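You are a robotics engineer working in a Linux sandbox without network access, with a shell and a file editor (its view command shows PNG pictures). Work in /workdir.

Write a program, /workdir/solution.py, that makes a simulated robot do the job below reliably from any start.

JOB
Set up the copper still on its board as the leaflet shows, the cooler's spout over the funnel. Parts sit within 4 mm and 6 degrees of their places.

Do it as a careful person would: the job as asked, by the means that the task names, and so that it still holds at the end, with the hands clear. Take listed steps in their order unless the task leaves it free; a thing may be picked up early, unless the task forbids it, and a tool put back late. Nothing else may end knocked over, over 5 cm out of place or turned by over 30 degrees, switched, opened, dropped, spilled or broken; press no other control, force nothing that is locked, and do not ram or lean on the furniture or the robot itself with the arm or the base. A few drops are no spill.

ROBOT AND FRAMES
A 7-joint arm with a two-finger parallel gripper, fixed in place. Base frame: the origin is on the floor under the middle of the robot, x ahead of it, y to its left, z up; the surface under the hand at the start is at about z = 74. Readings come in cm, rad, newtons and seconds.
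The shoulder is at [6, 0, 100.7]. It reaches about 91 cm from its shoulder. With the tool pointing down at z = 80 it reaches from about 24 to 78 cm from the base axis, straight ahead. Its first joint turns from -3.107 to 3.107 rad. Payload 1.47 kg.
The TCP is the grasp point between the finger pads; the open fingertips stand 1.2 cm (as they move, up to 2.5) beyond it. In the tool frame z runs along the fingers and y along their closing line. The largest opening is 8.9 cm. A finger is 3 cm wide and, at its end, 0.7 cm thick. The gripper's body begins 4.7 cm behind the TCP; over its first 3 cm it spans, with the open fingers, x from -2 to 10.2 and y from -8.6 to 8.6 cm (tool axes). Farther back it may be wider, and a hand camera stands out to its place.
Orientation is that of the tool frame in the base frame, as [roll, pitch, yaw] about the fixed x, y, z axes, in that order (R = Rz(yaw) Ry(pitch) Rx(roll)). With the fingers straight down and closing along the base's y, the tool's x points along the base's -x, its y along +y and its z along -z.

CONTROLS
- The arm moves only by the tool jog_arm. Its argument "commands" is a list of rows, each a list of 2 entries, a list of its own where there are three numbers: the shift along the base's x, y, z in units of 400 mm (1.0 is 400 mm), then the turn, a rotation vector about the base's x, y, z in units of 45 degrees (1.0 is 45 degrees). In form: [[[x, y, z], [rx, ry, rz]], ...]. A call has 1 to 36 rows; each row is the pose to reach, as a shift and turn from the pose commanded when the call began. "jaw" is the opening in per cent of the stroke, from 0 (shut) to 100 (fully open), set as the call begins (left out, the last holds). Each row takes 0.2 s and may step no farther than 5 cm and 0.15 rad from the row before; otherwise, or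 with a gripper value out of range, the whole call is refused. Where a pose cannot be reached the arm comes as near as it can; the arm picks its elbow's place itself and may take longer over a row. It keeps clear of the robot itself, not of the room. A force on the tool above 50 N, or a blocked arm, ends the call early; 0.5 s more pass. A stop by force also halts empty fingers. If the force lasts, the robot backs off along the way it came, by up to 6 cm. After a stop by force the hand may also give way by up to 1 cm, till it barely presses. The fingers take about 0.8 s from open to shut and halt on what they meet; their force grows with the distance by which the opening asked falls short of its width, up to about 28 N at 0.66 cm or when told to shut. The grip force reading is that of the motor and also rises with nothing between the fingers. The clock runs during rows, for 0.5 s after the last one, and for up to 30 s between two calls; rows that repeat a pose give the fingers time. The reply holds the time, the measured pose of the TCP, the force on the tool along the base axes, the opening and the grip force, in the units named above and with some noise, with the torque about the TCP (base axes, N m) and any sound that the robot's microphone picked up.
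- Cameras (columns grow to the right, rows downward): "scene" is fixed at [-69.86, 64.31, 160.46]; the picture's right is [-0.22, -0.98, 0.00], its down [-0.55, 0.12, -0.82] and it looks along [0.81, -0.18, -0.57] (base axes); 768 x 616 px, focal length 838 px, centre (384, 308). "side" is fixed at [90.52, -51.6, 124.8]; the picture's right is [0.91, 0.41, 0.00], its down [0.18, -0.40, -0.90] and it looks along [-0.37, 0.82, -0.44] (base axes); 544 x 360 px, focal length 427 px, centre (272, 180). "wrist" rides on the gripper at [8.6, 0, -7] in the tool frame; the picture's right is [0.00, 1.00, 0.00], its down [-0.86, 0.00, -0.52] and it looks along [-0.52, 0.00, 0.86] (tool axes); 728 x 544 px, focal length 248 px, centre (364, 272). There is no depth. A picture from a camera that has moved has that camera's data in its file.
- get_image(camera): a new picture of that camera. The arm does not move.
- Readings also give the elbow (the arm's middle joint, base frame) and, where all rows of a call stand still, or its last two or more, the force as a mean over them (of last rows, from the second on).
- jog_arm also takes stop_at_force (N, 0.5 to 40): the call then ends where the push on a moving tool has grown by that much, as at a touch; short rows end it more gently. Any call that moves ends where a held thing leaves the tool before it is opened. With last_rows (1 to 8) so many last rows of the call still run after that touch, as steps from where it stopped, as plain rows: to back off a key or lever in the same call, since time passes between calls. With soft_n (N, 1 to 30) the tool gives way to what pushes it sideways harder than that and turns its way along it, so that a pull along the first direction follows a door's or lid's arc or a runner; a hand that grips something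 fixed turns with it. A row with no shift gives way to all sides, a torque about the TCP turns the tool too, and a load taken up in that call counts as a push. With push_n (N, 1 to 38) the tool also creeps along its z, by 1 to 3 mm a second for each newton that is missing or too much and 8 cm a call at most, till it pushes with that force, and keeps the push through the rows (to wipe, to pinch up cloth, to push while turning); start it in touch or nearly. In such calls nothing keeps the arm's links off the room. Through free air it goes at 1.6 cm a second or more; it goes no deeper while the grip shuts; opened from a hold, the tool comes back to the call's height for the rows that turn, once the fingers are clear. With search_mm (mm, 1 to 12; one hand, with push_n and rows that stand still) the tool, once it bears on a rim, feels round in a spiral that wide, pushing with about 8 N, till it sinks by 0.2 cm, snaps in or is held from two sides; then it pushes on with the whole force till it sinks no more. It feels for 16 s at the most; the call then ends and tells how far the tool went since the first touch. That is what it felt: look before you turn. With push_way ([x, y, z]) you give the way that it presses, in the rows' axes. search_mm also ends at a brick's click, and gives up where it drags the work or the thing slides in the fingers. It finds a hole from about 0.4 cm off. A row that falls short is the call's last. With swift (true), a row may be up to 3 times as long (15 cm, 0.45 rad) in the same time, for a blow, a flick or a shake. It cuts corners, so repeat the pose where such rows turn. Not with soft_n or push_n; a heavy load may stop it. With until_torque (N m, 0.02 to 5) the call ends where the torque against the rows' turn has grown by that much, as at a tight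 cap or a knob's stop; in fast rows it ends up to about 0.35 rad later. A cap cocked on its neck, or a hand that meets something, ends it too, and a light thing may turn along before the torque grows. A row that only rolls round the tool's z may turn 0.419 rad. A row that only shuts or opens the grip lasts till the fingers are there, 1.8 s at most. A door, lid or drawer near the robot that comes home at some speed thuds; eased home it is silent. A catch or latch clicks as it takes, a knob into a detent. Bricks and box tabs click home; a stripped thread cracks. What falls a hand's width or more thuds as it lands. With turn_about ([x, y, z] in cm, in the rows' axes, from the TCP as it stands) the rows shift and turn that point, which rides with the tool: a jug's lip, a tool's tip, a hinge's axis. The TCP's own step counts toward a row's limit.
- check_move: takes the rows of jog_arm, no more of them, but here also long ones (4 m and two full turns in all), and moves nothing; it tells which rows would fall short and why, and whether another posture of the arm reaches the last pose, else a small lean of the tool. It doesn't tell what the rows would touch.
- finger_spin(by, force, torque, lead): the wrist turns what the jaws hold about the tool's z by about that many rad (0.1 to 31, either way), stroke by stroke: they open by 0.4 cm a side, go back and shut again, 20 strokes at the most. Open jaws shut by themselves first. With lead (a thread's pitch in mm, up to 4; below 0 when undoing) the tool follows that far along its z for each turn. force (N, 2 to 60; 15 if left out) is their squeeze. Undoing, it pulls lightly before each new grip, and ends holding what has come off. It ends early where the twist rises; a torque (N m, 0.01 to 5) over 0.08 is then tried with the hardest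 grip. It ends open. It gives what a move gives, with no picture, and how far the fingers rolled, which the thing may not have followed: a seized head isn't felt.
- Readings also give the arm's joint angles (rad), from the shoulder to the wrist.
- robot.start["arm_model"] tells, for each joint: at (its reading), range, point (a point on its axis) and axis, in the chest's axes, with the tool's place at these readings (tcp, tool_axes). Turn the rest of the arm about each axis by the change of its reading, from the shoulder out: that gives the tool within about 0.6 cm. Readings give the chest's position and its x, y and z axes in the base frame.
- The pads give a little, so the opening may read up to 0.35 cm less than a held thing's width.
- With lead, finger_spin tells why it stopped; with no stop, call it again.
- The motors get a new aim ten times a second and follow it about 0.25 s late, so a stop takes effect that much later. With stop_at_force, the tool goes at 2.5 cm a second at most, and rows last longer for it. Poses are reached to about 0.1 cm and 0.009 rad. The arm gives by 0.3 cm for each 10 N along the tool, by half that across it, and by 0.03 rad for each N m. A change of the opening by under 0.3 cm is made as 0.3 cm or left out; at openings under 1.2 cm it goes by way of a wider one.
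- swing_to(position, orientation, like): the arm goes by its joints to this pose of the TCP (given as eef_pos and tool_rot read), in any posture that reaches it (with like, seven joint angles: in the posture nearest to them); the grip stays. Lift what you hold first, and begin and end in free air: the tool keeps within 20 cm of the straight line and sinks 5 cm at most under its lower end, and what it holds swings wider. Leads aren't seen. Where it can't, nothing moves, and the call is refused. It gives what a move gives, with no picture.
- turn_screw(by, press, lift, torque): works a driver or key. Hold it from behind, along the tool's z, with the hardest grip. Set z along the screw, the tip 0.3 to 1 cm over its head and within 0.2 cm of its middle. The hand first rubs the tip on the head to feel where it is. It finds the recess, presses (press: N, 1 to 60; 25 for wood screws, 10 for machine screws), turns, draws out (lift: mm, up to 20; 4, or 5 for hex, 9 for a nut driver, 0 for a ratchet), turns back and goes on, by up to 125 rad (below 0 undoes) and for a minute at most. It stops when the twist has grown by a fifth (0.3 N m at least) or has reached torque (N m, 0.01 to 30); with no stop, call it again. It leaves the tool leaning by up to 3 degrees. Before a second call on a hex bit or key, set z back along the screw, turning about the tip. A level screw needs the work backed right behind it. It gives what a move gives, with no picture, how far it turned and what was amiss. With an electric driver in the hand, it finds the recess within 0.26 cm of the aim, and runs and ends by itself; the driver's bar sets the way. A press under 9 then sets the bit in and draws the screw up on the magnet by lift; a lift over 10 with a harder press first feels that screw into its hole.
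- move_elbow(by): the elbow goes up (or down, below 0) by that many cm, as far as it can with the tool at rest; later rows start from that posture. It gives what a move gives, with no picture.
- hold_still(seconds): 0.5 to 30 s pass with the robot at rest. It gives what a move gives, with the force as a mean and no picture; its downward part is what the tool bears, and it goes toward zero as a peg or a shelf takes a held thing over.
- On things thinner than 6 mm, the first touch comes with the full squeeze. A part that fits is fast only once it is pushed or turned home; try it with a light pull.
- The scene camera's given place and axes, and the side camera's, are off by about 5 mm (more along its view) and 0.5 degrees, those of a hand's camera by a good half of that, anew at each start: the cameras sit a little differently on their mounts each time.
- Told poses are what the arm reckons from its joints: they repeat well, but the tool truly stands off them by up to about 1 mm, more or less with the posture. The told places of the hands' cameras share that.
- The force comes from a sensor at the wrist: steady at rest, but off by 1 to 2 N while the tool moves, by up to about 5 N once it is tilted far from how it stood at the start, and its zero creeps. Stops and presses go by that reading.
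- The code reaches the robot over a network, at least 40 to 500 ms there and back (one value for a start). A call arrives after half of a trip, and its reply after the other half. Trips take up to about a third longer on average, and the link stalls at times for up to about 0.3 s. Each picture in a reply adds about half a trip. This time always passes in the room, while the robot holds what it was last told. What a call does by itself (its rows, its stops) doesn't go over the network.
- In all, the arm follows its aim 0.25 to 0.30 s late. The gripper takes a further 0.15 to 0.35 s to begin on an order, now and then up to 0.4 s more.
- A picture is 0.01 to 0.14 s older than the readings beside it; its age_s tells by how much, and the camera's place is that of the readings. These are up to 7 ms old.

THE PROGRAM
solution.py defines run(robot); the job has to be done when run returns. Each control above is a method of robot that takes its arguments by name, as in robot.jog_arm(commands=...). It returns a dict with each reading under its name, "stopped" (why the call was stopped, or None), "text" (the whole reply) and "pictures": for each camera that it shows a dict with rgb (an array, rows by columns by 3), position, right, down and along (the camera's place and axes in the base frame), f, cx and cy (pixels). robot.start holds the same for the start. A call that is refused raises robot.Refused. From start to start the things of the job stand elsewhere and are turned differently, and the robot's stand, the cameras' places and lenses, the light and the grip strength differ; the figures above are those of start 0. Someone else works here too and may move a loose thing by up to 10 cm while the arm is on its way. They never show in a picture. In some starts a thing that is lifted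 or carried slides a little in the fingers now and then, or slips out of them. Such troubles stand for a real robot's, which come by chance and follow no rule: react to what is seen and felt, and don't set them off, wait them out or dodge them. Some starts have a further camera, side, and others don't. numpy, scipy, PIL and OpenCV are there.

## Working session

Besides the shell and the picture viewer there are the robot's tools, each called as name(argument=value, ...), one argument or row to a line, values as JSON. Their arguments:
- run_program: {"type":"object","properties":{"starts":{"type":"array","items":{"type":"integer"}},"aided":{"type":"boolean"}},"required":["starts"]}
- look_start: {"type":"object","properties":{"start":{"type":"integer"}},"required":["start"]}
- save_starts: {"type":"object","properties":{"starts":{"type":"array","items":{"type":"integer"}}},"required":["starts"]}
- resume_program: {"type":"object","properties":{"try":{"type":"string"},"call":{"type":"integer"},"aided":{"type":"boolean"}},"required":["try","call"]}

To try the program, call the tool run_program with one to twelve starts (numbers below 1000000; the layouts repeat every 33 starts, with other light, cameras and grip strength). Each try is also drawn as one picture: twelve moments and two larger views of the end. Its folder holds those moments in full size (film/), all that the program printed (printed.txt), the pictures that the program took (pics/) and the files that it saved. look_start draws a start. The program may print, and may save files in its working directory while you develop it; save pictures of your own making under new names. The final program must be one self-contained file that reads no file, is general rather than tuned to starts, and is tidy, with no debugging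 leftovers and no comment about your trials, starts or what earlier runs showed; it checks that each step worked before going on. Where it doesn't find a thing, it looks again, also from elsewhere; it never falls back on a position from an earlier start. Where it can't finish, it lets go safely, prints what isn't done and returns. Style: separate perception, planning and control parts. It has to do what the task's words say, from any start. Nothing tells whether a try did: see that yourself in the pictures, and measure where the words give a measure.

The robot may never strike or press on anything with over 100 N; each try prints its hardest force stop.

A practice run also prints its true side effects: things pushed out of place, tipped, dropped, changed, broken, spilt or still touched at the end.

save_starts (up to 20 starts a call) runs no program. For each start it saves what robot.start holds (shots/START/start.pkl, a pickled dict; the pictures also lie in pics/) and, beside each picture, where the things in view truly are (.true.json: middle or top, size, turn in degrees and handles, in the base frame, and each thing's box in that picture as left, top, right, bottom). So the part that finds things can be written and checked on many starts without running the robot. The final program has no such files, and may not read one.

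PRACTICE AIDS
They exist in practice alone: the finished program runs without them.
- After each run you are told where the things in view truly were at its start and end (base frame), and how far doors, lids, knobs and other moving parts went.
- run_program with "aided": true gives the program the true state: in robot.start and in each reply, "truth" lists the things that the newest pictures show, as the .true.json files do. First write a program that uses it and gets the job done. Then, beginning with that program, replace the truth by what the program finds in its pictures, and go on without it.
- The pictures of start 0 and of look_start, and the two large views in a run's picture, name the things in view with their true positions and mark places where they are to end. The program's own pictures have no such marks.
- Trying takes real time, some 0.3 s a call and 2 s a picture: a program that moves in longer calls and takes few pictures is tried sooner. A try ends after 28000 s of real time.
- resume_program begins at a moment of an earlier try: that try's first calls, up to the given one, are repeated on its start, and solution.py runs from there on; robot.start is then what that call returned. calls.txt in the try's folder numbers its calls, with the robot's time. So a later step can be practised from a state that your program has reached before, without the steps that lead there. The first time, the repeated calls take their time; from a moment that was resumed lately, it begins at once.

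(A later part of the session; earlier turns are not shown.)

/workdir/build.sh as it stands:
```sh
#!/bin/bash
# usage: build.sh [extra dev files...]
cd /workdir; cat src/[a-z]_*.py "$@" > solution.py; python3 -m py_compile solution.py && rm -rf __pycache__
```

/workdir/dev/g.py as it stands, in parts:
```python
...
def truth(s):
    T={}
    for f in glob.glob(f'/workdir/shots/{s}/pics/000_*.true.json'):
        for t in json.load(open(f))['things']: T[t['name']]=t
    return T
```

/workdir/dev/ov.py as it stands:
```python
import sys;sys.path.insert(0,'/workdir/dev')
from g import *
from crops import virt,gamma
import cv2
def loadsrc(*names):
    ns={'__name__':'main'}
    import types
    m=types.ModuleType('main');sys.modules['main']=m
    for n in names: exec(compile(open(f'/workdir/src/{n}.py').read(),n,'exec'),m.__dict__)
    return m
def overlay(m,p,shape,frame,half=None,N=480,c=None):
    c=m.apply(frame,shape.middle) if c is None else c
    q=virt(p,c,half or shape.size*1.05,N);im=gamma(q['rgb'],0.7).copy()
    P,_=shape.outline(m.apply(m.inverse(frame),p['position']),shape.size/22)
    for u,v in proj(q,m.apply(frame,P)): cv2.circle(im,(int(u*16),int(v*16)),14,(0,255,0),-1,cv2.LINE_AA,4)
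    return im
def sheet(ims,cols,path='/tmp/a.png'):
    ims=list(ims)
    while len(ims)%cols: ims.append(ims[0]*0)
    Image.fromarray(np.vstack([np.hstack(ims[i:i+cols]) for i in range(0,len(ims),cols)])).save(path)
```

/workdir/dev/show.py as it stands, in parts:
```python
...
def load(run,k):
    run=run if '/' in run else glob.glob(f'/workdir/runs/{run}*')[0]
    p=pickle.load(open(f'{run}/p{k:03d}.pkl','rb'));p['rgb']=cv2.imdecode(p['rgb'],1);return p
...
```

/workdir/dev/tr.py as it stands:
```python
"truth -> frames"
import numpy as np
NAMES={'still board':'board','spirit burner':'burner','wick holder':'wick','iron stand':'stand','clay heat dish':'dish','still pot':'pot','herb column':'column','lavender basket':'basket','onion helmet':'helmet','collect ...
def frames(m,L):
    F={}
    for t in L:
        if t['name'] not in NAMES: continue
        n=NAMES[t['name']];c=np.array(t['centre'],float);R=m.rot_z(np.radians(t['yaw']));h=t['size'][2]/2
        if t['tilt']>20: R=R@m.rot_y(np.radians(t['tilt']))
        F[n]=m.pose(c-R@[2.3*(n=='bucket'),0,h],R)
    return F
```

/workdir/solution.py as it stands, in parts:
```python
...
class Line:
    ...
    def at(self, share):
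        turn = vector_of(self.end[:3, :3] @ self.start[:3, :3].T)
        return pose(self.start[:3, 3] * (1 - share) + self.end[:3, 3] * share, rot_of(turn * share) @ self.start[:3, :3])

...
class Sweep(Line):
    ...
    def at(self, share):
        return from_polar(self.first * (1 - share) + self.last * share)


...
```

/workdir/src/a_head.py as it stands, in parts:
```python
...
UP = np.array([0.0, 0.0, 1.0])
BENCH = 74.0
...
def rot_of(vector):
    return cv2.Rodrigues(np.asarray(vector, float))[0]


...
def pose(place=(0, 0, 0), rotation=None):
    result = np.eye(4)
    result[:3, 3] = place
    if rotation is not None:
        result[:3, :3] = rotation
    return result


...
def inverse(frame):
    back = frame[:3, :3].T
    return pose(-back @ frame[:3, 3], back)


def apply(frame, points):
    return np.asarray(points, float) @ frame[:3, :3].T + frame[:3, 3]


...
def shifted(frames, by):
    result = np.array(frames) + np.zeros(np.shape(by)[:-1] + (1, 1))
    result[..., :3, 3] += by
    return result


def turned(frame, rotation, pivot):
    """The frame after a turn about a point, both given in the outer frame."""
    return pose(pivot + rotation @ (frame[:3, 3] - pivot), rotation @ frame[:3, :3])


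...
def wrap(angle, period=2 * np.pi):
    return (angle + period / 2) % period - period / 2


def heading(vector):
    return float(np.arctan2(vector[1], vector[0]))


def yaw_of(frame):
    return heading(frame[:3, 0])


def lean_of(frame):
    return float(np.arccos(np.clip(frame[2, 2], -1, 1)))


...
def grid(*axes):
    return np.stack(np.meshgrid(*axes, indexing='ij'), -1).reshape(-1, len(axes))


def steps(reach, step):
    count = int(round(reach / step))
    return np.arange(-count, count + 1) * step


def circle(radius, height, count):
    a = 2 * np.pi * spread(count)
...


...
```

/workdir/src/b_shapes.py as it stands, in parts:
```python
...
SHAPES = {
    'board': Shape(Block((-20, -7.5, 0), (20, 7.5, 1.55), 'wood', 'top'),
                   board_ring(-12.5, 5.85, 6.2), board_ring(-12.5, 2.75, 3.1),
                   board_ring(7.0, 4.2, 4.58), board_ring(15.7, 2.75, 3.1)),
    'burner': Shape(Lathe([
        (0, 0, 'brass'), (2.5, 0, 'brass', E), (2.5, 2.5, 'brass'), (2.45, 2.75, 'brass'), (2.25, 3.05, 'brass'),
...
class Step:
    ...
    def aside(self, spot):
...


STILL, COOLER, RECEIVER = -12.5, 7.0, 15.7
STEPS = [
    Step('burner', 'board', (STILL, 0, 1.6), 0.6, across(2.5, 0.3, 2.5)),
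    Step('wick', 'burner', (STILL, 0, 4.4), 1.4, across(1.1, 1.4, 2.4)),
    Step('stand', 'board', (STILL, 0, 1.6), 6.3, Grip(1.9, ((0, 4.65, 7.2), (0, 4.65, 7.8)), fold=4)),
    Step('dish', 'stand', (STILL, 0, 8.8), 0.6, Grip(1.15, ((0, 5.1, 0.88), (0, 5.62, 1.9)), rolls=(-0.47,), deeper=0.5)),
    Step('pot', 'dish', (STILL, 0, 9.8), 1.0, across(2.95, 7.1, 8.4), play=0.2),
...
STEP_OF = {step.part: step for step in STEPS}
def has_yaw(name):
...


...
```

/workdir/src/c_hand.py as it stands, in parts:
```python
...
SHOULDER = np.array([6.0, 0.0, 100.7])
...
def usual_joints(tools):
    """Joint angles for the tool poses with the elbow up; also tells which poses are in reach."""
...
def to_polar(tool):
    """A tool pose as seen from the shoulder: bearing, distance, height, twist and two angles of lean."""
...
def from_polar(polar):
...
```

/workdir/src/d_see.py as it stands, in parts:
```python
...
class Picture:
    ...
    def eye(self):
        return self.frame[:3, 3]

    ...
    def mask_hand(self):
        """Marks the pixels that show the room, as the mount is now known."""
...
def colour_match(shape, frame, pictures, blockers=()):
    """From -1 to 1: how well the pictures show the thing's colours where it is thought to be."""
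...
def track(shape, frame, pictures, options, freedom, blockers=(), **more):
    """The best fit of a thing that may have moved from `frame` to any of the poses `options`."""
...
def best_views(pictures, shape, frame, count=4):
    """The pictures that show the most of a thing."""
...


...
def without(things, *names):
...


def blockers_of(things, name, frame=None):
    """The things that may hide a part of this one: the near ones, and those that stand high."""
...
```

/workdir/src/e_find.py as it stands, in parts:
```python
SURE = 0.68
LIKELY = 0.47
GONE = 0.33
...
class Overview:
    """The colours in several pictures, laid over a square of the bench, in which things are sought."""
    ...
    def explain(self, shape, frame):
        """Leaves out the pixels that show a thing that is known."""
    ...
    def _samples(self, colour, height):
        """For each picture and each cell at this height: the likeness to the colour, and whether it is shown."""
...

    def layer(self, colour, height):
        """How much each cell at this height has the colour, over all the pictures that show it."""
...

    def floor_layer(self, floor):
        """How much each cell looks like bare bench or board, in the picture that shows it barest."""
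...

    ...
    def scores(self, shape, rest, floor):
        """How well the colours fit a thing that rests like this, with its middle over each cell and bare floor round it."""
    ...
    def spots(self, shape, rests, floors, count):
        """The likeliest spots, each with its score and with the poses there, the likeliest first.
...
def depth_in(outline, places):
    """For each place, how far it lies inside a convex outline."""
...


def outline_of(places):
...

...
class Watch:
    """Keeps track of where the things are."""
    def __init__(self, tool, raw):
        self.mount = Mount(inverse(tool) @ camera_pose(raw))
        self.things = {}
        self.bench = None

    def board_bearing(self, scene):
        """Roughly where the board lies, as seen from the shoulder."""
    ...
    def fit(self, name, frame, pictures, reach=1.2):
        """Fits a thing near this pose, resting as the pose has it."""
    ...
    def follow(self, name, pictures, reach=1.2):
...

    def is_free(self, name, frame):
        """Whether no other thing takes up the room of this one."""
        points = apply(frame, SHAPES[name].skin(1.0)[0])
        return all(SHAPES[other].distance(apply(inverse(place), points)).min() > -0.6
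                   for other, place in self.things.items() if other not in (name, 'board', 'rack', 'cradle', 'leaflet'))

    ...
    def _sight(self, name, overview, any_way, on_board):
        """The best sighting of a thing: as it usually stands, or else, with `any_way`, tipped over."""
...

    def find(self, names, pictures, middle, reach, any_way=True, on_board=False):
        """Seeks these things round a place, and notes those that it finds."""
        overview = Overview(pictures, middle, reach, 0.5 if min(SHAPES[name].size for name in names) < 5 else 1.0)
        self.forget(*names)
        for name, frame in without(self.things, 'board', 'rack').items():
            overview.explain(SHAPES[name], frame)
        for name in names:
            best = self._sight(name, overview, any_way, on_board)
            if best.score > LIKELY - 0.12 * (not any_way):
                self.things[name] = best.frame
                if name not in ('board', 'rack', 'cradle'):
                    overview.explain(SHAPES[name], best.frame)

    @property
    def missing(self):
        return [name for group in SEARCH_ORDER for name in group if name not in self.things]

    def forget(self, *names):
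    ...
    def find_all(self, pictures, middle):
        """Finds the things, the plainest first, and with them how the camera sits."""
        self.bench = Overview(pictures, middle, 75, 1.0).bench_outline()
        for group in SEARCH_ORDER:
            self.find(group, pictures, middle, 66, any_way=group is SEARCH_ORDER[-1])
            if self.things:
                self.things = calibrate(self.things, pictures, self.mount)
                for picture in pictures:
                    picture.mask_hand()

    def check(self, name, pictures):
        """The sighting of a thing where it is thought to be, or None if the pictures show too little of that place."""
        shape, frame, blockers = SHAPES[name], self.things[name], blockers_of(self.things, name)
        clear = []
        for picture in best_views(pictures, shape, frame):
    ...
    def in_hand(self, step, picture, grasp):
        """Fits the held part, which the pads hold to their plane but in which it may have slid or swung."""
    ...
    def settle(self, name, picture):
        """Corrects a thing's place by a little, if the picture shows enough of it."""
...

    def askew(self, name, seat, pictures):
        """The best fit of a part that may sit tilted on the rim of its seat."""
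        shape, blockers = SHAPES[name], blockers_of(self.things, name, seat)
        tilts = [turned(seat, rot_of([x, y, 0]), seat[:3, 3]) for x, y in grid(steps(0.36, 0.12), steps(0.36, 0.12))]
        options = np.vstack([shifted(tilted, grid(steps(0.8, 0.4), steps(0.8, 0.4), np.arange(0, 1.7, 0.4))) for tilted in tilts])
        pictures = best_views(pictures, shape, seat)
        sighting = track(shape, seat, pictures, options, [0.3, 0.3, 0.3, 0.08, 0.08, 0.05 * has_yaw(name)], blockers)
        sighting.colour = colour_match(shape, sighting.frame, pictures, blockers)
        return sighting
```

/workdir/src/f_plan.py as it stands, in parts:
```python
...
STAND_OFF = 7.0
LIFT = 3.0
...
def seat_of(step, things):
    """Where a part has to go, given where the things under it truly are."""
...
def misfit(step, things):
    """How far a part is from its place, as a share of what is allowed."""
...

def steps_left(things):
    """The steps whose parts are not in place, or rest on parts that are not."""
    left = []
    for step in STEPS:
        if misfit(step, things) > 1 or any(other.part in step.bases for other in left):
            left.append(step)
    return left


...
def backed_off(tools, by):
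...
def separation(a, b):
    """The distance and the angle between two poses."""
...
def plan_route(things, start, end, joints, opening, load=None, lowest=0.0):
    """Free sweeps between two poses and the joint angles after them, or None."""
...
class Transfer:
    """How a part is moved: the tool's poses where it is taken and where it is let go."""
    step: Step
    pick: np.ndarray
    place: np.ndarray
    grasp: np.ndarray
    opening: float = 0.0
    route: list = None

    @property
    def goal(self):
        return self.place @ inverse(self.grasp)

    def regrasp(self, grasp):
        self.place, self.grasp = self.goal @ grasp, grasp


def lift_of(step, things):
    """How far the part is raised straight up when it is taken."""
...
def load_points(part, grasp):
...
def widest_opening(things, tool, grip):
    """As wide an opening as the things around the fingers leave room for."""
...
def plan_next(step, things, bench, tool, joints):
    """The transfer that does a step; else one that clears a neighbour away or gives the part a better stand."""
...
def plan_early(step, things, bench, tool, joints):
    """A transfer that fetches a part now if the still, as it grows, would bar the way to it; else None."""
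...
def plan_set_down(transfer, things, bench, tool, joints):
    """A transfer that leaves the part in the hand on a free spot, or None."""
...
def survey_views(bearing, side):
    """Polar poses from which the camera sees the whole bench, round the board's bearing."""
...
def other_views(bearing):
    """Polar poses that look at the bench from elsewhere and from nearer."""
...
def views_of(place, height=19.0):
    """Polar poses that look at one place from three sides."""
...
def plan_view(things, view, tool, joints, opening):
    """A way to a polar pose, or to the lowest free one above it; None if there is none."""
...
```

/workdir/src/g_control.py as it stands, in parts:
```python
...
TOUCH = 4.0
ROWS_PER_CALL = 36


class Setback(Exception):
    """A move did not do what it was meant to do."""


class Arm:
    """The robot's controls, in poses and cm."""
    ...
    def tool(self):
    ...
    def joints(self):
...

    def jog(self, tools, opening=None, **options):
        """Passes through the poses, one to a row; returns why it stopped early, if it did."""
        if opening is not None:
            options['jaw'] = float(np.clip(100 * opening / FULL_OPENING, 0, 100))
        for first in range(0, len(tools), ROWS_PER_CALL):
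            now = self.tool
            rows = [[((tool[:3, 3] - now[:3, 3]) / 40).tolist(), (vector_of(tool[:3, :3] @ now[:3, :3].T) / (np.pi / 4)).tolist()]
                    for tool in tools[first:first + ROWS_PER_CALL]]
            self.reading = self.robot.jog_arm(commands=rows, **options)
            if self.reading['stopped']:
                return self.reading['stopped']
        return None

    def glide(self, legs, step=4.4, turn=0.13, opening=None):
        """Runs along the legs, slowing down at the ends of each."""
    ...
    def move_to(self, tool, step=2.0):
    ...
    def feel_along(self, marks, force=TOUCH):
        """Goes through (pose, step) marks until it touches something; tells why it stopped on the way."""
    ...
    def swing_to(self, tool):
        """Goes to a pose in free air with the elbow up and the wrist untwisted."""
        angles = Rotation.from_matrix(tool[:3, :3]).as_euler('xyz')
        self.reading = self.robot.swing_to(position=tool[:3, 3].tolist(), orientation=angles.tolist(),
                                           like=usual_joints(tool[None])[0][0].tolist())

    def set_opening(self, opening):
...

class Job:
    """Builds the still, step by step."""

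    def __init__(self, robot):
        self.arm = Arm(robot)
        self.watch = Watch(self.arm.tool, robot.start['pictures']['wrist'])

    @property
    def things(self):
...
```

```bash
cd /workdir; python3 - <<'E'
s=open('src/e_find.py').read()
old=s[s.index("    def askew(self, name, seat, pictures):"):]
s=s.replace(old,'')
s=s.rstrip('\n')+'\n'
s=s.replace('''    def is_free(self, name, frame):''','''    def at_seat(self, name, seat, pictures):
        """The best fit of a part that sits in its seat, or askew on the seat's rim."""
        level = self.fit(name, seat, pictures, 0.4)
        if level.score > SURE:
            return level
        shape, blockers = SHAPES[name], blockers_of(self.things, name, seat)
        tilts = [turned(seat, rot_of([x, y, 0]), seat[:3, 3]) for x, y in grid(steps(0.36, 0.12), steps(0.36, 0.12))]
        options = np.vstack([shifted(tilted, grid(steps(0.8, 0.4), steps(0.8, 0.4), np.arange(0, 1.7, 0.4))) for tilted in tilts])
        pictures = best_views(pictures, shape, seat)
        askew = track(shape, seat, pictures, options, [0.3, 0.3, 0.3, 0.08, 0.08, 0.05 * has_yaw(name)], blockers)
        askew.colour = colour_match(shape, askew.frame, pictures, blockers)
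        return askew if askew.score > max(level.score + 0.12, LIKELY) else level

    def is_free(self, name, frame):''')
old=s[s.index("    def find(self, names"):s.index("    @property\n    def missing")]
new='''    def find(self, names, pictures, middle, reach, any_way=True, on_board=False):
        """Seeks these things round a place, and notes those that it finds."""
        overview = Overview(pictures, middle, reach, 0.5 if min(SHAPES[name].size for name in names) < 5 else 1.0)
        self.forget(*names)
        for name, frame in without(self.things, 'board', 'rack').items():
            overview.explain(SHAPES[name], frame)
        for name in names:
            best = self._sight(name, overview, any_way, on_board)
            if best.score > LIKELY - 0.12 * (not any_way):
                self.note(name, best)
                if name not in ('board', 'rack', 'cradle'):
                    overview.explain(SHAPES[name], best.frame)

    def note(self, name, sighting):
        self.things[name], self.certainty[name] = sighting.frame, sighting.score

'''
s=s.replace(old,new)
s=s.replace("        self.things = {}\n        self.bench","        self.things, self.certainty = {}, {}\n        self.bench")
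s=s.replace('''                for picture in pictures:
                    picture.mask_hand()
''','''                for picture in pictures:
                    picture.mask_hand()
        for name in list(self.things):
            self.certainty[name] = self.follow(name, pictures, 0.3).score
            if self.certainty[name] < LIKELY:
                self.forget(name)
''')
open('src/e_find.py','w').write(s)

s=open('src/f_plan.py').read()
s=s.replace('''def steps_left(things):
    """The steps whose parts are not in place, or rest on parts that are not."""
    left = []
    for step in STEPS:
        if misfit(step, things) > 1 or''','''def steps_left(things, lenient=()):
    """The steps whose parts are not in place, or rest on parts that are not."""
    left = []
    for step in STEPS:
        if misfit(step, things) > 1 + (step.part in lenient) or''')
open('src/f_plan.py','w').write(s)

s=open('src/g_control.py').read()
s=s[:s.index("class Job:")]
s=s.replace('''    """A move did not do what it was meant to do."""
''','''    """A move did not do what it was meant to do; `place` is where to look for the cause."""

    def __init__(self, text, place=None):
        super().__init__(text)
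        self.place = place
''')
s=s.replace('''            self.reading = self.robot.jog_arm(commands=rows, **options)
            if self.reading['stopped']:''','''            self._call(self.robot.jog_arm, commands=rows, **options)
            if self.reading['stopped']:''')
s=s.replace('''    def jog(self, tools''','''    def _call(self, control, **arguments):
        try:
            self.reading = control(**arguments)
        except self.robot.Refused as refusal:
            raise Setback(f'the robot refused a move ({refusal})') from None

    def jog(self, tools''')
s=s.replace('''        self.reading = self.robot.swing_to(position=tool[:3, 3].tolist(), orientation=angles.tolist(),
                                           like=usual_joints(tool[None])[0][0].tolist())''','''        self._call(self.robot.swing_to, position=tool[:3, 3].tolist(), orientation=angles.tolist(),
                   like=usual_joints(tool[None])[0][0].tolist())''')
s=s.replace("ROWS_PER_CALL = 36\n","""ROWS_PER_CALL = 36
SEATED = 0.3
NUDGES = np.vstack([np.zeros((2, 3)), circle(0.22, 0, 6), np.zeros((1, 3)), circle(0.42, 0, 8)])
MOST_MOVES = 8
MOST_SETBACKS = 40
""")
s+='''class Lookout:
    """Takes the hand's camera to where it sees the things."""

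    def __init__(self, arm, watch):
        self.arm, self.watch = arm, watch
        self.bearing = to_polar(arm.tool)[0]

    def photo(self):
        return self.arm.photo(self.watch.mount)

    def go_to(self, view):
        """Goes to a polar pose, or a free one above it; tells whether there was a way."""
        legs = plan_view(self.watch.things, view, self.arm.tool, self.arm.joints, self.arm.opening)
        if legs is not None:
            self.arm.glide(legs)
        return legs is not None

    def photos_from(self, views):
        return [self.photo() for view in views if self.go_to(view)]

    def untwist(self):
        """Brings the arm into its usual posture, high over everything."""
        bearing = to_polar(self.arm.tool)[0]
        if self.go_to(np.array([bearing, 42, BENCH + 46, 0, 0, -0.3])):
            self.arm.swing_to(self.arm.tool)

    def survey(self):
        """Finds all the things at the start."""
        arm, watch = self.arm, self.watch
        arm.move_to(shifted(arm.tool, UP * max(0, BENCH + 33 - arm.tool[2, 3])), 4.0)
        arm.swing_to(from_polar([self.bearing, 48, BENCH + 33, 0, 0, -0.5]))
        self.bearing = watch.board_bearing(arm.robot.start['pictures']['scene'])
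        pictures = self.photos_from(survey_views(self.bearing, 1 if to_polar(arm.tool)[0] < self.bearing else -1))
        watch.find_all(pictures, self.middle)
        if 'board' in watch.things:
            self.bearing = heading(watch.things['board'][:3, 3] - SHOULDER)
        self._find_missing(pictures, self.middle, 66, on_board=False)
        if self.wanted:
            self._find_missing(pictures + self.photos_from(other_views(self.bearing)), self.middle, 66, on_board=False)

    @property
    def middle(self):
        return from_polar([self.bearing, 55, BENCH, 0, 0, 0])[:3, 3]

    @property
    def wanted(self):
        return [name for name in self.watch.missing if name == 'board' or name in STEP_OF]

    def _find_missing(self, pictures, middle, reach, on_board=True):
        """Seeks what is missing in the pictures, and takes a closer look at what they show only faintly."""
        watch = self.watch
        for _ in range(2):
            for step in STEPS:
                if on_board and step.part in self.wanted and not {'board', *step.bases} & set(self.wanted):
                    sighting = watch.at_seat(step.part, seat_of(step, watch.things), pictures)
                    if sighting.score > SURE:
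                        watch.note(step.part, sighting)
            if watch.missing:
                watch.find(watch.missing, pictures, middle, reach, on_board=on_board)
            faint = [name for name in watch.things if name in STEP_OF and watch.certainty[name] < SURE]
            for name in faint:
                pictures += self._look_closely(name)
            if not set(faint) & set(self.wanted):
                return

    def _look_closely(self, name):
        watch = self.watch
        pictures = self.photos_from(views_of(apply(watch.things[name], SHAPES[name].middle), 11 + SHAPES[name].size))
        if pictures:
            watch.note(name, watch.follow(name, pictures))
            if watch.certainty[name] < LIKELY:
                watch.forget(name)
        watch.certainty[name] = SURE
        return pictures

    def search(self, place):
        """Checks the things round a place and seeks what is lost, there and then everywhere."""
        watch, pictures = self.watch, []
        for views, middle, reach in ((views_of(np.r_[place[:2], BENCH], 24), place, 26),
                                     (survey_views(self.bearing, 1), self.middle, 66), (other_views(self.bearing), self.middle, 66)):
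            pictures += self.photos_from(views)
            watch.forget(*watch.gone(pictures, watch.things))
            if pictures:
                self._find_missing(pictures, middle, reach)
            if not self.wanted:
                return

    def expect(self, picture, names):
        """Raises a setback if the picture shows that any of these things has gone from its place."""
        gone = self.watch.gone([picture], names)
        if gone:
            place = self.watch.things[gone[0]][:3, 3]
            self.watch.forget(*gone)
            raise Setback(f'not where it was: the {", the ".join(gone)}', place)

    def check_placed(self, step, seat):
        """Sees how a part sits that has just been let go, from other sides too if there is doubt."""
        watch, part = self.watch, step.part
        pictures = [self.photo()]
        watch.note(part, watch.at_seat(part, seat, pictures))
        if watch.certainty[part] < LIKELY + 0.05 or misfit(step, watch.things) > 0.7:
            pictures += self.photos_from(views_of(apply(seat, SHAPES[part].middle), 11 + SHAPES[part].size))
            watch.note(part, watch.at_seat(part, seat, pictures))
        if watch.certainty[part] < GONE:
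            watch.forget(part)
            raise Setback(f'the {part} did not stay where it was put', seat[:3, 3])
        watch.certainty[part] = SURE


class Mover:
    """Takes a part, carries it and sets it down."""

    def __init__(self, arm, lookout):
        self.arm, self.lookout, self.watch = arm, lookout, lookout.watch
        self.transfer = None

    @property
    def others(self):
        return without(self.watch.things, self.transfer.step.part)

    @property
    def holding(self):
        return self.transfer is not None and 0.5 < self.arm.opening / self.transfer.step.grip.width

    def move(self, transfer):
        if self._approach(transfer):
            self._take(transfer)
            self._deliver()

    def _approach(self, transfer):
        """Goes up to the part and looks at it; tells whether the plan still fits."""
        watch, part = self.watch, transfer.step.part
        self.arm.glide(transfer.route, opening=transfer.opening)
        picture, before = self.lookout.photo(), watch.things[part]
        sighting = watch.follow(part, [picture])
        if sighting.score < LIKELY - 0.05:
            watch.forget(part)
            raise Setback(f'the {part} is not where it was', before[:3, 3])
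        watch.things[part] = sighting.frame
        self.lookout.expect(picture, without(watch.things, part, 'leaflet'))
        distance, angle = separation(sighting.frame @ transfer.grasp, transfer.pick)
        transfer.pick = sighting.frame @ transfer.grasp
        return distance < 0.5 and angle < 0.15

    def _take(self, transfer):
        arm, step, pick = self.arm, transfer.step, transfer.pick
        frame, lift, grip = self.watch.things[step.part], lift_of(step, self.watch.things), step.grip
        arm.feel_along([(backed_off(pick, 4.5), 0.5), (backed_off(pick, 0.6), 0.5), (backed_off(pick, -grip.deeper), 0.2)])
        reached = (arm.tool[:3, 3] - pick[:3, 3]) @ pick[:3, 2] > -0.3
        if reached:
            if grip.deeper:
                arm.move_to(shifted(arm.tool, 0.08 * UP))
            transfer.regrasp(inverse(frame) @ arm.tool)
            arm.set_opening(0)
        if not reached or abs(arm.opening - grip.width + 0.1) > min(0.6, 0.5 * grip.width):
            arm.set_opening(transfer.opening)
            arm.move_to(backed_off(pick, STAND_OFF))
            self.watch.forget(step.part)
            raise Setback(f'the fingers missed the {step.part}', frame[:3, 3])
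        self.transfer = transfer
        arm.move_to(shifted(arm.tool, lift * UP), 1.0)

    def _check_hold(self):
        if not self.holding:
            raise Setback(f'the {self.transfer.step.part} has slipped out')

    def _deliver(self):
        arm, transfer = self.arm, self.transfer
        step = transfer.step
        self._check_hold()
        way = plan_route(self.others, arm.tool, shifted(transfer.place, step.rise * UP), arm.joints, arm.opening,
                         load_points(step.part, transfer.grasp))
        if way is None:
            raise Setback(f'there is no free way for the {step.part}')
        arm.glide(way[0], 3.2, 0.11)
        self._line_up()
        self._lower()
        seat = shifted(transfer.goal, (arm.tool - transfer.place)[:3, 3] * [1, 1, 0])
        self.watch.things[step.part] = seat
        self._let_go()
        self.lookout.check_placed(step, seat)

    def _line_up(self):
        """Looks at the held part and its seat until it hangs right over it."""
        arm, watch, transfer = self.arm, self.watch, self.transfer
        step = transfer.step
        for _ in range(3):
            self._check_hold()
            picture = self.lookout.photo()
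            spin = inverse(seat_of(step, watch.things))[:3, :3] @ transfer.goal[:3, :3]
            sighting = watch.in_hand(step, picture, transfer.grasp)
            if sighting.support > 0.3:
                watch.things[step.part] = sighting.frame
                transfer.grasp = inverse(sighting.frame) @ picture.tool
            self.lookout.expect(picture, step.bases)
            for base in step.bases:
                watch.settle(base, picture)
            transfer.place = seat_of(step, watch.things) @ pose(rotation=spin) @ transfer.grasp
            hover = shifted(transfer.place, step.rise * UP)
            distance, angle = separation(arm.tool, hover)
            if distance < 0.6 and angle < 0.06:
                return
            arm.move_to(hover)

    def _lower(self):
        """Lowers the part till it touches; where it catches on a rim, tries again a little to the side."""
        arm, transfer = self.arm, self.transfer
        step = transfer.step
        for index, nudge in enumerate(NUDGES):
            if index and nudge.any():
                arm.move_to(shifted(arm.tool, 0.5 * UP), 0.5)
            elif index:
                arm.move_to(shifted(transfer.place, step.rise * UP), 1.0)
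                self._line_up()
            short = self._feel_down(shifted(transfer.place, nudge))
            if short < SEATED:
                return
        arm.move_to(shifted(transfer.place, step.rise * UP), 1.0)
        raise Setback(f'the {step.part} does not go into its place')

    def _feel_down(self, place):
        """Goes down to a pose, and on from each touch for as long as the part sinks; returns how far short it ends."""
        arm, step = self.arm, self.transfer.step
        short = arm.tool[2, 3] - place[2, 3]
        while True:
            marks = [(step.rise - 0.8, 0.4), (step.entry + 0.3, 0.4), (0.4, 0.15 + 0.03 * step.entry), (-0.8, 0.12)]
            heights = [(short, 0.2)] * (short < step.rise - 0.8) + [mark for mark in marks if mark[0] < short]
            arm.feel_along([(shifted(place, height * UP), pace) for height, pace in heights], 3.0)
            self._check_hold()
            before, short = short, arm.tool[2, 3] - place[2, 3]
            if short < SEATED or short > before - 0.15:
                return short
            place = shifted(place, (arm.tool - place)[:3, 3] * [1, 1, 0])

    def _let_go(self):
        arm = self.arm
        arm.set_opening(widest_opening(self.others, arm.tool, self.transfer.step.grip))
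        self.transfer = None
        arm.move_to(backed_off(arm.tool, STAND_OFF), 1.6)

    def empty_hand(self):
        """Sets down what the hand still holds; forgets where a part is that it has lost."""
        arm, watch = self.arm, self.watch
        if self.holding:
            transfer = plan_set_down(self.transfer, self.others, watch.bench, arm.tool, arm.joints)
            back = self.transfer.step.aside(self.transfer.pick @ inverse(self.transfer.grasp))
            self.transfer = transfer or replace(self.transfer, step=back, place=self.transfer.pick)
            self._deliver()
        elif self.transfer is not None:
            watch.forget(self.transfer.step.part)
            self.transfer = None
            arm.move_to(shifted(arm.tool, LIFT * UP))


class Job:
    """Builds the still step by step, and deals with what goes wrong on the way."""

    def __init__(self, robot):
        self.arm = Arm(robot)
        self.watch = Watch(self.arm.tool, robot.start['pictures']['wrist'])
        self.lookout = Lookout(self.arm, self.watch)
        self.mover = Mover(self.arm, self.lookout)
        self.moves = dict.fromkeys(STEP_OF, 0)
        self.placings = dict.fromkeys(STEP_OF, 0)
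        self.unchecked = list(STEPS)

    def _plan(self, planner, step):
        return planner(step, self.watch.things, self.watch.bench, self.arm.tool, self.arm.joints)

    def _fetch_early(self):
        while self.unchecked:
            step = self.unchecked.pop()
            transfer = self._plan(plan_early, step) if step.part in self.watch.things else None
            if transfer is not None:
                self.unchecked += [step] * (self.moves[step.part] < 2)
                self.moves[step.part] += 1
                self.mover.move(transfer)

    def _next_step(self):
        left = steps_left(self.watch.things, [part for part, count in self.placings.items() if count > 2])
        return left[0] if left else None

    def _work(self):
        """Does the steps that are left; returns what keeps it from going on, if anything does."""
        if 'board' not in self.watch.things:
            return 'the board cannot be found'
        self._fetch_early()
        while step := self._next_step():
            if step.part not in self.watch.things:
                self.lookout.search(self.lookout.middle)
                if step.part not in self.watch.things:
                    return f'the {step.part} cannot be found'
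                continue
            if self.moves[step.part] >= MOST_MOVES:
                return f'the {step.part} cannot be put in its place'
            self.moves[step.part] += 1
            if abs(self.arm.joints[2]) > 1.2:
                self.lookout.untwist()
            transfer = self._plan(plan_next, step)
            if transfer is None:
                self.lookout.untwist()
                transfer = self._plan(plan_next, step)
            if transfer is None:
                return f'the {step.part} cannot be reached'
            self.mover.move(transfer)
            self.placings[step.part] += misfit(step, self.watch.things) < 2
        self._inspect()
        return None

    def _inspect(self):
        """Looks the finished still over from both ends."""
        board = self.watch.things['board']
        for along in (RECEIVER, STILL):
            for picture in self.lookout.photos_from(views_of(apply(board, [along, 0, 0]), 36)[:1]):
                self.lookout.expect(picture, [*STEP_OF, 'board'])

    def run(self):
        trouble, obstacle = None, 'too much went wrong'
        for _ in range(MOST_SETBACKS):
            try:
                if self.watch.bench is None:
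                    self.lookout.survey()
                elif trouble is not None:
                    self.mover.empty_hand()
                    self.lookout.search(trouble)
                obstacle = self._work()
                break
            except Setback as setback:
                print(f'Setback: {setback}.')
                trouble = self.arm.tool[:3, 3] if setback.place is None else setback.place
        self._finish(obstacle)

    def _finish(self, obstacle):
        try:
            self.mover.empty_hand()
            self.lookout.go_to(np.array([to_polar(self.arm.tool)[0], 36, BENCH + 44, 0, 0, -0.3]))
        except Setback as setback:
            print(f'The hand could not be taken clear: {setback}.')
        left = [step.part for step in steps_left(self.watch.things)]
        if obstacle:
            print(f'Stopped: {obstacle}.')
        print(f'Not done: {", ".join(left)}.' if left else 'The still is set up.')


def run(robot):
    Job(robot).run()
'''
open('src/g_control.py','w').write(s)
E
cat > dev/hooks.py <<'E'


# ---- dev hooks ----
import sys,os,pickle,time
sys.path.insert(0,'/workdir/dev')
import tr as _tr
np.set_printoptions(suppress=True,linewidth=200,precision=2)
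class _M: pass
_m=_M();_m.rot_z,_m.rot_y,_m.pose=rot_z,rot_y,pose
D=_M();D.truth={};D.raw={};D.n=0;D.calls=0;D.t0=time.time();D.job=None;D.log=open('log.txt','w',buffering=1);D.depth=0
def _p(*a): print(*a,file=D.log)
_print=print
def print(*a,**k):
    if 'file' not in k: _print('!!',*a,'[call %d pic %d]'%(D.calls,D.n),file=D.log);_print(*a,'[call %d pic %d]'%(D.calls,D.n))
    else: _print(*a,**k)
def _truth(L):
    if L:
        D.truth.update(_tr.frames(_m,L));D.raw.update({_tr.NAMES.get(t['name'],t['name']):t for t in L})
def _err(name,frame):
    if name not in D.raw or frame is None: return ''
    t=D.raw[name];c=apply(frame,[2.3*(name=='bucket'),0,t['size'][2]/2])
    return 'err %s lean %.1f/%s'%(c-t['centre'],np.degrees(lean_of(frame)),t['tilt'])+(' dyaw %.1f'%np.degrees(wrap(yaw_of(frame)-np.radians(t['yaw']),np.pi/2 if name=='stand' else 2*np.pi)) if has_yaw(name) else '')
class _Robot:
    def __init__(s,r): s.r=r;s.start=r.start;s.Refused=r.Refused;_truth(r.start.get('truth'));pickle.dump(r.start,open('start.pkl','wb'))
    def __getattr__(s,k):
        f=getattr(s.r,k)
        def g(**kw):
            D.calls+=1
            o=f(**kw);_truth(o.get('truth'))
            if k=='get_image':
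                a=D.job.arm;p=dict(o['pictures'][kw['camera']]);p.update(nominal=D.job.watch.mount.nominal,tcp=a.tool[:3,3],R=a.tool[:3,:3],q=a.joints,opening=a.opening,truth=o.get('truth'),things=dict(D.job.watch.things),mount=D.job.watch.mount.error.copy(),call=D.calls,bench=D.job.watch.bench,transfer=None if D.job.mover.transfer is None else (D.job.mover.transfer.step.part,D.job.mover.transfer.grasp))
                p['rgb']=cv2.imencode('.png',p['rgb'])[1]
                pickle.dump(p,open('p%03d.pkl'%D.n,'wb'));_p(' [pic %d call %d %ds]'%(D.n,D.calls,time.time()-D.t0));D.n+=1
            elif o['stopped'] or 'jaw' in kw or 'stop_at_force' in kw or 'heard' in o['text'] or 'sound' in o['text']:
                _p('  call',D.calls,k,{a:round(b,1) for a,b in kw.items() if a in('jaw','stop_at_force')},'->',np.array(o['eef_pos']),'F',np.array(o['force']),'open',o['opening'],o['grasp_force'],(o['stopped'] or '')[:60],*[l for l in o['text'].split('\n') if 'sound' in l or 'heard' in l])
            return o
        return g
def _wrapfit(name):
    f=getattr(Watch,name)
    def g(s,what,*a,**k):
        n=getattr(what,'part',what);before=s.things.get(n);t=time.time();r=f(s,what,*a,**k)
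        if name=='in_hand': before=s.things[n]
        if name=='at_seat': before=a[0]
        if r is None or (name=='check' and r.score>.55): return r
        mv='' if before is None or r.frame is None else 'moved %s %.1fdeg'%(r.frame[:3,3]-before[:3,3],np.degrees(separation(r.frame,before)[1]))
        _p('  %s %s sc %.2f sup %.2f n %d'%(name,n,r.score,r.support,r.count),mv,_err(n,r.frame),*(('at',r.frame[:3,3],'%.0fs'%(time.time()-t)) if name=='_sight' and r.frame is not None else ()));return r
    setattr(Watch,name,g)
for _n in('follow','in_hand','settle','at_seat','check','_sight'): _wrapfit(_n)
_fa=Watch.find_all
def _fa2(s,*a):
    _fa(s,*a);_p('mount',s.mount.error[:3],np.degrees(s.mount.error[3:]),'missing',s.missing)
Watch.find_all=_fa2
_mv=Mover.move
def _mv2(s,r):
    st=r.step;_p('== %s%s call %d %ds'%(st.part,' ASIDE' if st.spot is not None else '',D.calls,time.time()-D.t0),'tilt %.0f'%np.degrees(np.arccos(-r.grasp[2,2])),to_polar(r.pick),to_polar(r.place),'q3 %.1f'%s.arm.joints[2])
    if st.spot is not None: print('aside',st.part)
    _mv(s,r)
Mover.move=_mv2
_fd=Mover._feel_down
def _fd2(s,pl):
    r=_fd(s,pl);_p('  touch short %.2f'%r,(s.arm.tool-pl)[:3,3])
    if r>=SEATED: print('jam',s.transfer.step.part,'%.2f'%r)
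    return r
Mover._feel_down=_fd2
_cp=Lookout.check_placed
def _cp2(s,step,seat):
    _cp(s,step,seat);n=step.part
    _p('  PLACED',n,'misfit %.2f'%misfit(step,s.watch.things),apply(inverse(s.watch.things['board']),s.watch.things[n][:3,3])-step.place,*(('TRUE',apply(inverse(D.truth['board']),D.truth[n][:3,3])-step.place,D.raw[n]['tilt']) if n in D.truth and 'board' in D.truth else ()))
    if misfit(step,s.watch.things)>1: print('misfit',n,'%.2f'%misfit(step,s.watch.things))
Lookout.check_placed=_cp2
def run(robot):
    D.job=Job(_Robot(robot));D.job.run();print('real %ds'%(time.time()-D.t0))
E
./build.sh dev/hooks.py; cat > dev/tplan.py <<'E'
import sys,time;sys.path.insert(0,'/workdir/dev')
from ov import *
from tr import frames
np.set_printoptions(suppress=True,linewidth=200,precision=2)
m=loadsrc('a_head','b_shapes','c_hand','d_see','e_find','f_plan')
for s in map(int,sys.argv[1:]):
    F=frames(m,truth(s).values());F['cradle']=F['pipe'].copy()
    for n in F:
        if m.lean_of(F[n])>0.1: F[n]=m.pose([*F[n][:2,3],74])
    pts=np.array([f[:3,3] for f in F.values()]);bench=m.outline_of((pts[:,None]+m.circle(6,0,8)).reshape(-1,3))
    b=F['board'];az=m.heading(b[:3,3]-m.SHOULDER);tool=m.from_polar([az,48,106,0,0,-.5]);q=m.usual_joints(tool[None])[0][0]
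    out=[];T0=time.time()
    def do(tr):
        global tool,q
        F[tr.step.part]=tr.goal;tool=m.backed_off(tr.place,7);q=m.usual_joints(tool[None])[0][0]
        th=np.degrees(np.arccos(-tr.grasp[2,2]))*(1 if tr.grasp[2,0]>-1e-6 else -1)
        if abs(th)>1 or tr.step.spot is not None: out.append('%s%s:%d'%(tr.step.part[:4],'-ASIDE' if tr.step.spot is not None else '',round(th)))
    for st in m.STEPS[::-1]:
        tr=m.plan_early(st,F,bench,tool,q) if st.part in F else None
        if tr: do(tr)
    out.append('(%d)'%(time.time()-T0))
    for st in m.STEPS:
        if st.part not in F: out.append(st.part+':absent');F[st.part]=b@m.pose(st.place);continue
        for _ in range(4):
            tr=m.plan_next(st,F,bench,tool,q)
            if tr is None: out.append(st.part+':FAIL');F[st.part]=b@m.pose(st.place);break
            do(tr)
            if tr.step is st: break
    print(s,round(time.time()-T0),' '.join(out),flush=True)
E
cd dev; export OMP_NUM_THREADS=1; (python3 tplan.py 32 4 25 > /tmp/o1.txt 2>&1 &); python3 tplan.py 0 5 8 30; sleep 20; cat /tmp/o1.txt
```

```text
0 24 (4) stan:30 dish:27 bask:10 helm:10 pede:10 buck:5 pipe:10 ther:10
5 26 (7) dish:27 bask:10 pede:10 buck:5
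8 26 (9) dish:27 bask:10 buck:5
30 23 (5) dish:27 pot:10 colu:10 bask:10 helm:20 pede:30 buck:5 coil:45 pipe:30 ther:20
32 38 pede-ASIDE:52 (12) burn:10 wick:-10 dish:27 pot:10 colu:20 bask:20 helm:38 buck:5 pipe:61 ther:30
4 41 (7) burn:20 wick:10 stan:10 dish:27 pot:20 colu:20 bask:38 helm:38 pede:38 buck:5 coil:20 pipe:47 ther:30
25 23 (8) dish:27 bask:20 pede:30 buck:5 pipe:18
```

run_program(
  starts=[0,3],
  aided=true,
)

```text
start 0: the program crashed; ended at 147 s after 45 calls; force stops 0; side effects: al burner is still touched; picture: runs/013_start0/film.png
truly, at the start (base frame, cm): still board middle [45.8, 45.3, 75.1], turned -48.0 degrees; spirit burner middle [17.9, 34.0, 76.1], turned 156.0 degrees; wick holder middle [36.1, 25.5, 75.7], turned 39.0 degrees; iron stand middle [31.4, 77.6, 77.9], turned -65.0 degrees; clay heat dish middle [15.7, 64.7, 75.0], turned -21.0 degrees; still pot middle [14.2, 45.6, 78.2], turned -45.0 degrees; herb column middle [32.9, 32.8, 76.9], turned -49.0 degrees; lavender basket middle [38.0, 17.2, 77.0], turned -133.0 degrees; onion helmet middle [45.3, 22.4, 77.7], turned -47.0 degrees; collecting flask middle [75.4, -3.5, 76.8], turned -42.0 degrees; enamel funnel middle [26.5, 38.9, 75.9], turned -89.0 degrees; cooler pedestal middle [73.3, 23.8, 78.6], turned -35.0 degrees; cooler bucket middle [60.2, 13.3, 78.3], turned -48.0 degrees; cooling coil middle [55.1, 0.9, 79.8], turned -20.0 degrees; swan neck pipe middle [69.5, 4.4, 80.1], turned -135.0 degrees; dial thermometer middle [23.6, 24.9, 75.7], turned 18.0 degrees
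truly, at the end (base frame, cm): still board middle [45.8, 45.3, 75.1], turned -48.0 degrees; spirit burner middle [37.4, 54.5, 80.2], turned 64.0 degrees; wick holder middle [36.1, 25.5, 75.7], turned 39.0 degrees; iron stand middle [31.4, 77.6, 77.9], turned -65.0 degrees; clay heat dish middle [15.7, 64.7, 75.0], turned -21.0 degrees; still pot middle [14.2, 45.6, 78.2], turned -45.0 degrees; herb column middle [32.9, 32.8, 76.9], turned -49.0 degrees; lavender basket middle [38.0, 17.2, 77.0], turned -133.0 degrees; onion helmet middle [45.3, 22.4, 77.7], turned -47.0 degrees; collecting flask middle [75.4, -3.5, 76.8], turned -42.0 degrees; enamel funnel middle [26.5, 38.9, 75.9], turned -89.0 degrees; cooler pedestal middle [73.3, 23.8, 78.6], turned -35.0 degrees; cooler bucket middle [60.2, 13.3, 78.3], turned -48.0 degrees; cooling coil middle [55.1, 0.9, 79.8], turned -20.0 degrees; swan neck pipe middle [69.5, 4.4, 80.1], turned -135.0 degrees; dial thermometer middle [23.6, 24.9, 75.7], turned 18.0 degrees
Traceback (most recent call last):
  File "solution.py", line 2239, in run
    D.job=Job(_Robot(robot));D.job.run();print('real %ds'%(time.time()-D.t0))
                             ~~~~~~~~~^^
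  File "solution.py", line 2147, in run
    obstacle = self._work()
  File "solution.py", line 2126, in _work
    self.mover.move(transfer)
    ~~~~~~~~~~~~~~~^^^^^^^^^^
  File "solution.py", line 2224, in _mv2
    _mv(s,r)
    ~~~^^^^^
  File "solution.py", line 1949, in move
    self._deliver()
    ~~~~~~~~~~~~~^^
  File "solution.py", line 1998, in _deliver
    self._lower()
    ~~~~~~~~~~~^^
  File "solution.py", line 2036, in _lower
    short = self._feel_down(shifted(transfer.place, nudge))
  File "solution.py", line 2228, in _fd2
    r=_fd(s,pl);_p('  touch short %.2f'%r,(s.arm.tool-pl)[:3,3])
  File "solution.py", line 2048, in _feel_down
    heights = [(short, 0.2)] * (short < step.rise - 0.8) + [mark for mark in marks if mark[0] < short]
              ~~~~~~~~~~~~~~~^~~~~~~~~~~~~~~~~~~~~~~~~~~
TypeError: can't multiply sequence by non-int of type 'numpy.bool'

start 3: the program crashed; ended at 80 s after 25 calls; force stops 0; side effects: al burner is still touched; picture: runs/013_start3/film.png
truly, at the start (base frame, cm): still board middle [67.6, 27.6, 75.1], turned -42.0 degrees; spirit burner middle [48.3, 26.9, 76.1], turned -46.0 degrees; wick holder middle [66.5, -7.8, 75.7], turned 79.0 degrees; iron stand middle [46.2, 51.7, 77.9], turned 136.0 degrees; clay heat dish middle [26.8, 46.8, 75.0], turned 105.0 degrees; still pot middle [34.9, 30.6, 78.2], turned -45.0 degrees; herb column middle [53.8, 18.2, 76.9], turned -31.0 degrees; lavender basket middle [59.2, 12.0, 77.0], turned -46.0 degrees; onion helmet middle [65.9, 5.9, 77.7], turned 157.0 degrees; collecting flask middle [56.2, 1.9, 76.8], turned 40.0 degrees; enamel funnel middle [44.9, 10.2, 75.9], turned -17.0 degrees; cooler pedestal middle [93.0, 10.5, 78.6], turned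 135.0 degrees; cooler bucket middle [82.1, -0.3, 78.3], turned -26.0 degrees; cooling coil middle [76.4, -12.7, 79.8], turned 53.0 degrees; swan neck pipe middle [90.7, -9.7, 80.1], turned -135.0 degrees; dial thermometer middle [40.4, 41.7, 75.7], turned -105.0 degrees
truly, at the end (base frame, cm): still board middle [67.6, 27.6, 75.1], turned -42.0 degrees; spirit burner middle [58.3, 35.9, 80.3], turned -42.0 degrees; wick holder middle [66.5, -7.8, 75.7], turned 79.0 degrees; iron stand middle [46.2, 51.7, 77.9], turned 136.0 degrees; clay heat dish middle [26.8, 46.8, 75.0], turned 105.0 degrees; still pot middle [34.9, 30.6, 78.2], turned -45.0 degrees; herb column middle [53.8, 18.2, 76.9], turned -31.0 degrees; lavender basket middle [59.2, 12.0, 77.0], turned -46.0 degrees; onion helmet middle [65.9, 5.9, 77.7], turned 157.0 degrees; collecting flask middle [56.2, 1.9, 76.8], turned 40.0 degrees; enamel funnel middle [44.9, 10.2, 75.9], turned -17.0 degrees; cooler pedestal middle [93.0, 10.5, 78.6], turned 135.0 degrees; cooler bucket middle [82.1, -0.3, 78.3], turned -26.0 degrees; cooling coil middle [76.4, -12.7, 79.8], turned 53.0 degrees; swan neck pipe middle [90.7, -9.7, 80.1], turned -135.0 degrees; dial thermometer middle [40.4, 41.7, 75.7], turned -105.0 degrees
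Traceback (most recent call last):
  File "solution.py", line 2239, in run
    D.job=Job(_Robot(robot));D.job.run();print('real %ds'%(time.time()-D.t0))
                             ~~~~~~~~~^^
  File "solution.py", line 2147, in run
    obstacle = self._work()
  File "solution.py", line 2126, in _work
    self.mover.move(transfer)
    ~~~~~~~~~~~~~~~^^^^^^^^^^
  File "solution.py", line 2224, in _mv2
    _mv(s,r)
    ~~~^^^^^
  File "solution.py", line 1949, in move
    self._deliver()
    ~~~~~~~~~~~~~^^
  File "solution.py", line 1998, in _deliver
    self._lower()
    ~~~~~~~~~~~^^
  File "solution.py", line 2036, in _lower
    short = self._feel_down(shifted(transfer.place, nudge))
  File "solution.py", line 2228, in _fd2
    r=_fd(s,pl);_p('  touch short %.2f'%r,(s.arm.tool-pl)[:3,3])
  File "solution.py", line 2048, in _feel_down
    heights = [(short, 0.2)] * (short < step.rise - 0.8) + [mark for mark in marks if mark[0] < short]
              ~~~~~~~~~~~~~~~^~~~~~~~~~~~~~~~~~~~~~~~~~~
TypeError: can't multiply sequence by non-int of type 'numpy.bool'
```

```bash
cd /workdir; python3 - <<'E'
s=open('src/g_control.py').read()
old=s[s.index("            marks = [(step.rise - 0.8"):s.index("            self._check_hold()\n            before, short")]
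new='''            marks = [(min(short, step.rise - 0.8), 0.4), (step.entry + 0.3, 0.4), (0.4, 0.15 + 0.03 * step.entry), (-0.8, 0.12)]
            arm.feel_along([(shifted(place, height * UP), pace) for height, pace in marks if height <= short], 3.0)
'''
s=s.replace(old,new)
open('src/g_control.py','w').write(s)
E
./build.sh dev/hooks.py; cat runs/013_start0/printed.txt | head -5; cut -c1-170 runs/013_start0/log.txt | grep -v "^  follow.*sc [01]\.[0789]" | head -120
```

```text
Traceback (most recent call last):
mount [ 0.37 -0.07 -0.2 ] [-0.07 -0.19  0.12] missing ['thermometer']
  _sight thermometer sc 0.35 sup 0.17 n 110  err [53.86  8.24 -0.12] lean 91.5/0 at [76.5  31.68 75.63] 5s
 [pic 8 call 20 142s]
 [pic 9 call 22 147s]
 [pic 10 call 24 155s]
 [pic 11 call 26 162s]
 [pic 12 call 28 168s]
 [pic 13 call 30 174s]
 [pic 14 call 32 178s]
 [pic 15 call 34 183s]
 [pic 16 call 36 188s]
 [pic 17 call 38 194s]
  _sight thermometer sc 0.33 sup 0.22 n 152  err [42.2  40.66 -0.1 ] lean 93.4/0 at [64.15 66.12 75.7 ] 6s
== burner call 38 205s tilt 0 [ 1.24 35.97 77.42  1.38 -0.    0.  ] [ 1.05 62.9  78.98 -0.05 -0.    0.  ] q3 -0.9
  call 39 jog_arm {'jaw': 83.3} -> [17.8  33.95 84.35] F [ 0.1  0.2 -0.1] open 7.4 0.0 
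 [pic 18 call 40 222s]
  call 41 jog_arm {'stop_at_force': 4.0} -> [17.84 34.03 77.34] F [-0.1  0.4 -0.1] open 7.4 0.0 
  call 42 jog_arm {'jaw': 0.0} -> [17.85 34.05 77.37] F [-0.1  0.3 -0.3] open 4.96 27.6 
 [pic 19 call 45 245s]
  in_hand burner sc 0.91 sup 0.91 n 164 moved [-0.09 -0.15 -0.1 ] 0.7deg err [-0.12 -0.12 -0.11] lean 0.8/0
  settle board sc 0.84 sup 0.84 n 384 moved [-0.01 -0.02 -0.02] 0.1deg err [-0.09 -0.08 -0.05] lean 0.0/0 dyaw 0.1
```

```bash
cd /workdir/dev; python3 show.py 013_start0 '4:thermometer!:7' '11:thermometer!:7' '12:thermometer!:7' '10:thermometer!:7'
```

```text
(no output)
```

View /tmp/a.png

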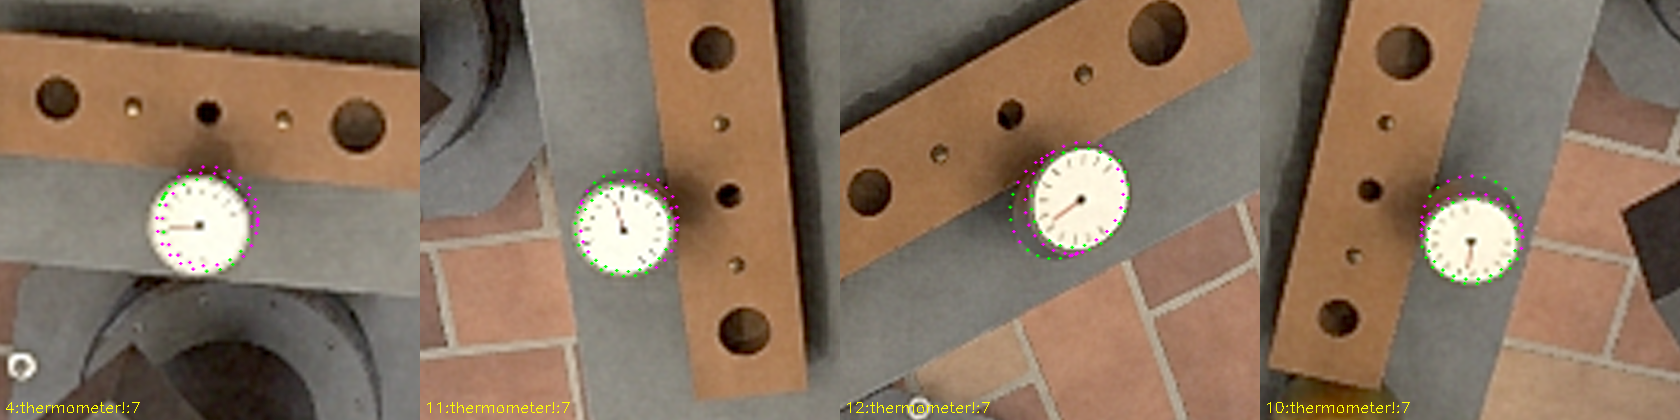

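```bash
cd /workdir/dev; cat > t3.py <<'E'
from show import *
np.set_printoptions(suppress=True,linewidth=200,precision=2)
run='013_start0';ps=[load(run,k) for k in range(9)];P=[picture(p,ps[8]['mount']) for p in ps[:8]]
T=ps[8]['things'];B=ps[8]['bench'];at=np.array([23.6,24.9,74])
print(m.depth_in(B,at[None]))
o=m.Overview(P,at,66)
for n,f in m.without(T,'board','rack').items(): o.explain(m.SHAPES[n],f)
sh=m.SHAPES['thermometer'];i=np.argmin(np.linalg.norm(o.places-at,axis=1))
sc=o.scores(sh,np.eye(4),0.0);print(sc[i],sc.max(),o.places[sc.argmax()],(sc>sc[i]).sum())
for c,h in(('white',3.5),('steel',2.8)): print(c,o._samples(c,h)[0][:,i],o._samples(c,h)[1][:,i])
ims=[]
for L in (sc.reshape(o.form),o.layer('white',3.5),o.layer('steel',2.8),o.floor_layer(0.0)): ims.append(np.repeat(np.uint8(np.clip(L*127+127,0,255))[...,None],3,2))
sheet([cv2.resize(x,None,fx=1.5,fy=1.5) for x in ims],4)
fl=np.where(m.depth_in(B,o.places)>-3,0,np.nan)
for s,f in o.spots(sh,[np.eye(4)],fl,8): print(s,f[0][:3,3])
E
OMP_NUM_THREADS=1 python3 t3.py
```

```text
[36.58]
0.23185241 0.63561237 [ 6.1  7.9 74. ] 19305
white [-0.43 -0.58 -0.13 -1.    0.46 -0.99  0.82  0.92] [0. 0. 0. 0. 1. 0. 1. 1.]
steel [-0.85 -0.99 -0.91 -0.53  0.58 -0.79  0.03  0.37] [0. 0. 0. 0. 1. 0. 1. 1.]
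0.63561237 [ 6.1  7.9 74. ]
0.602123 [12.6  1.4 74. ]
0.58935237 [-9.9 69.4 74. ]
0.5804477 [-1.4 51.4 74. ]
0.5738264 [47.1  2.4 74. ]
0.5799553 [-10.4  67.9  74. ]
0.574805 [-8.9 70.9 74. ]
0.5716345 [-1.9 52.9 74. ]
```

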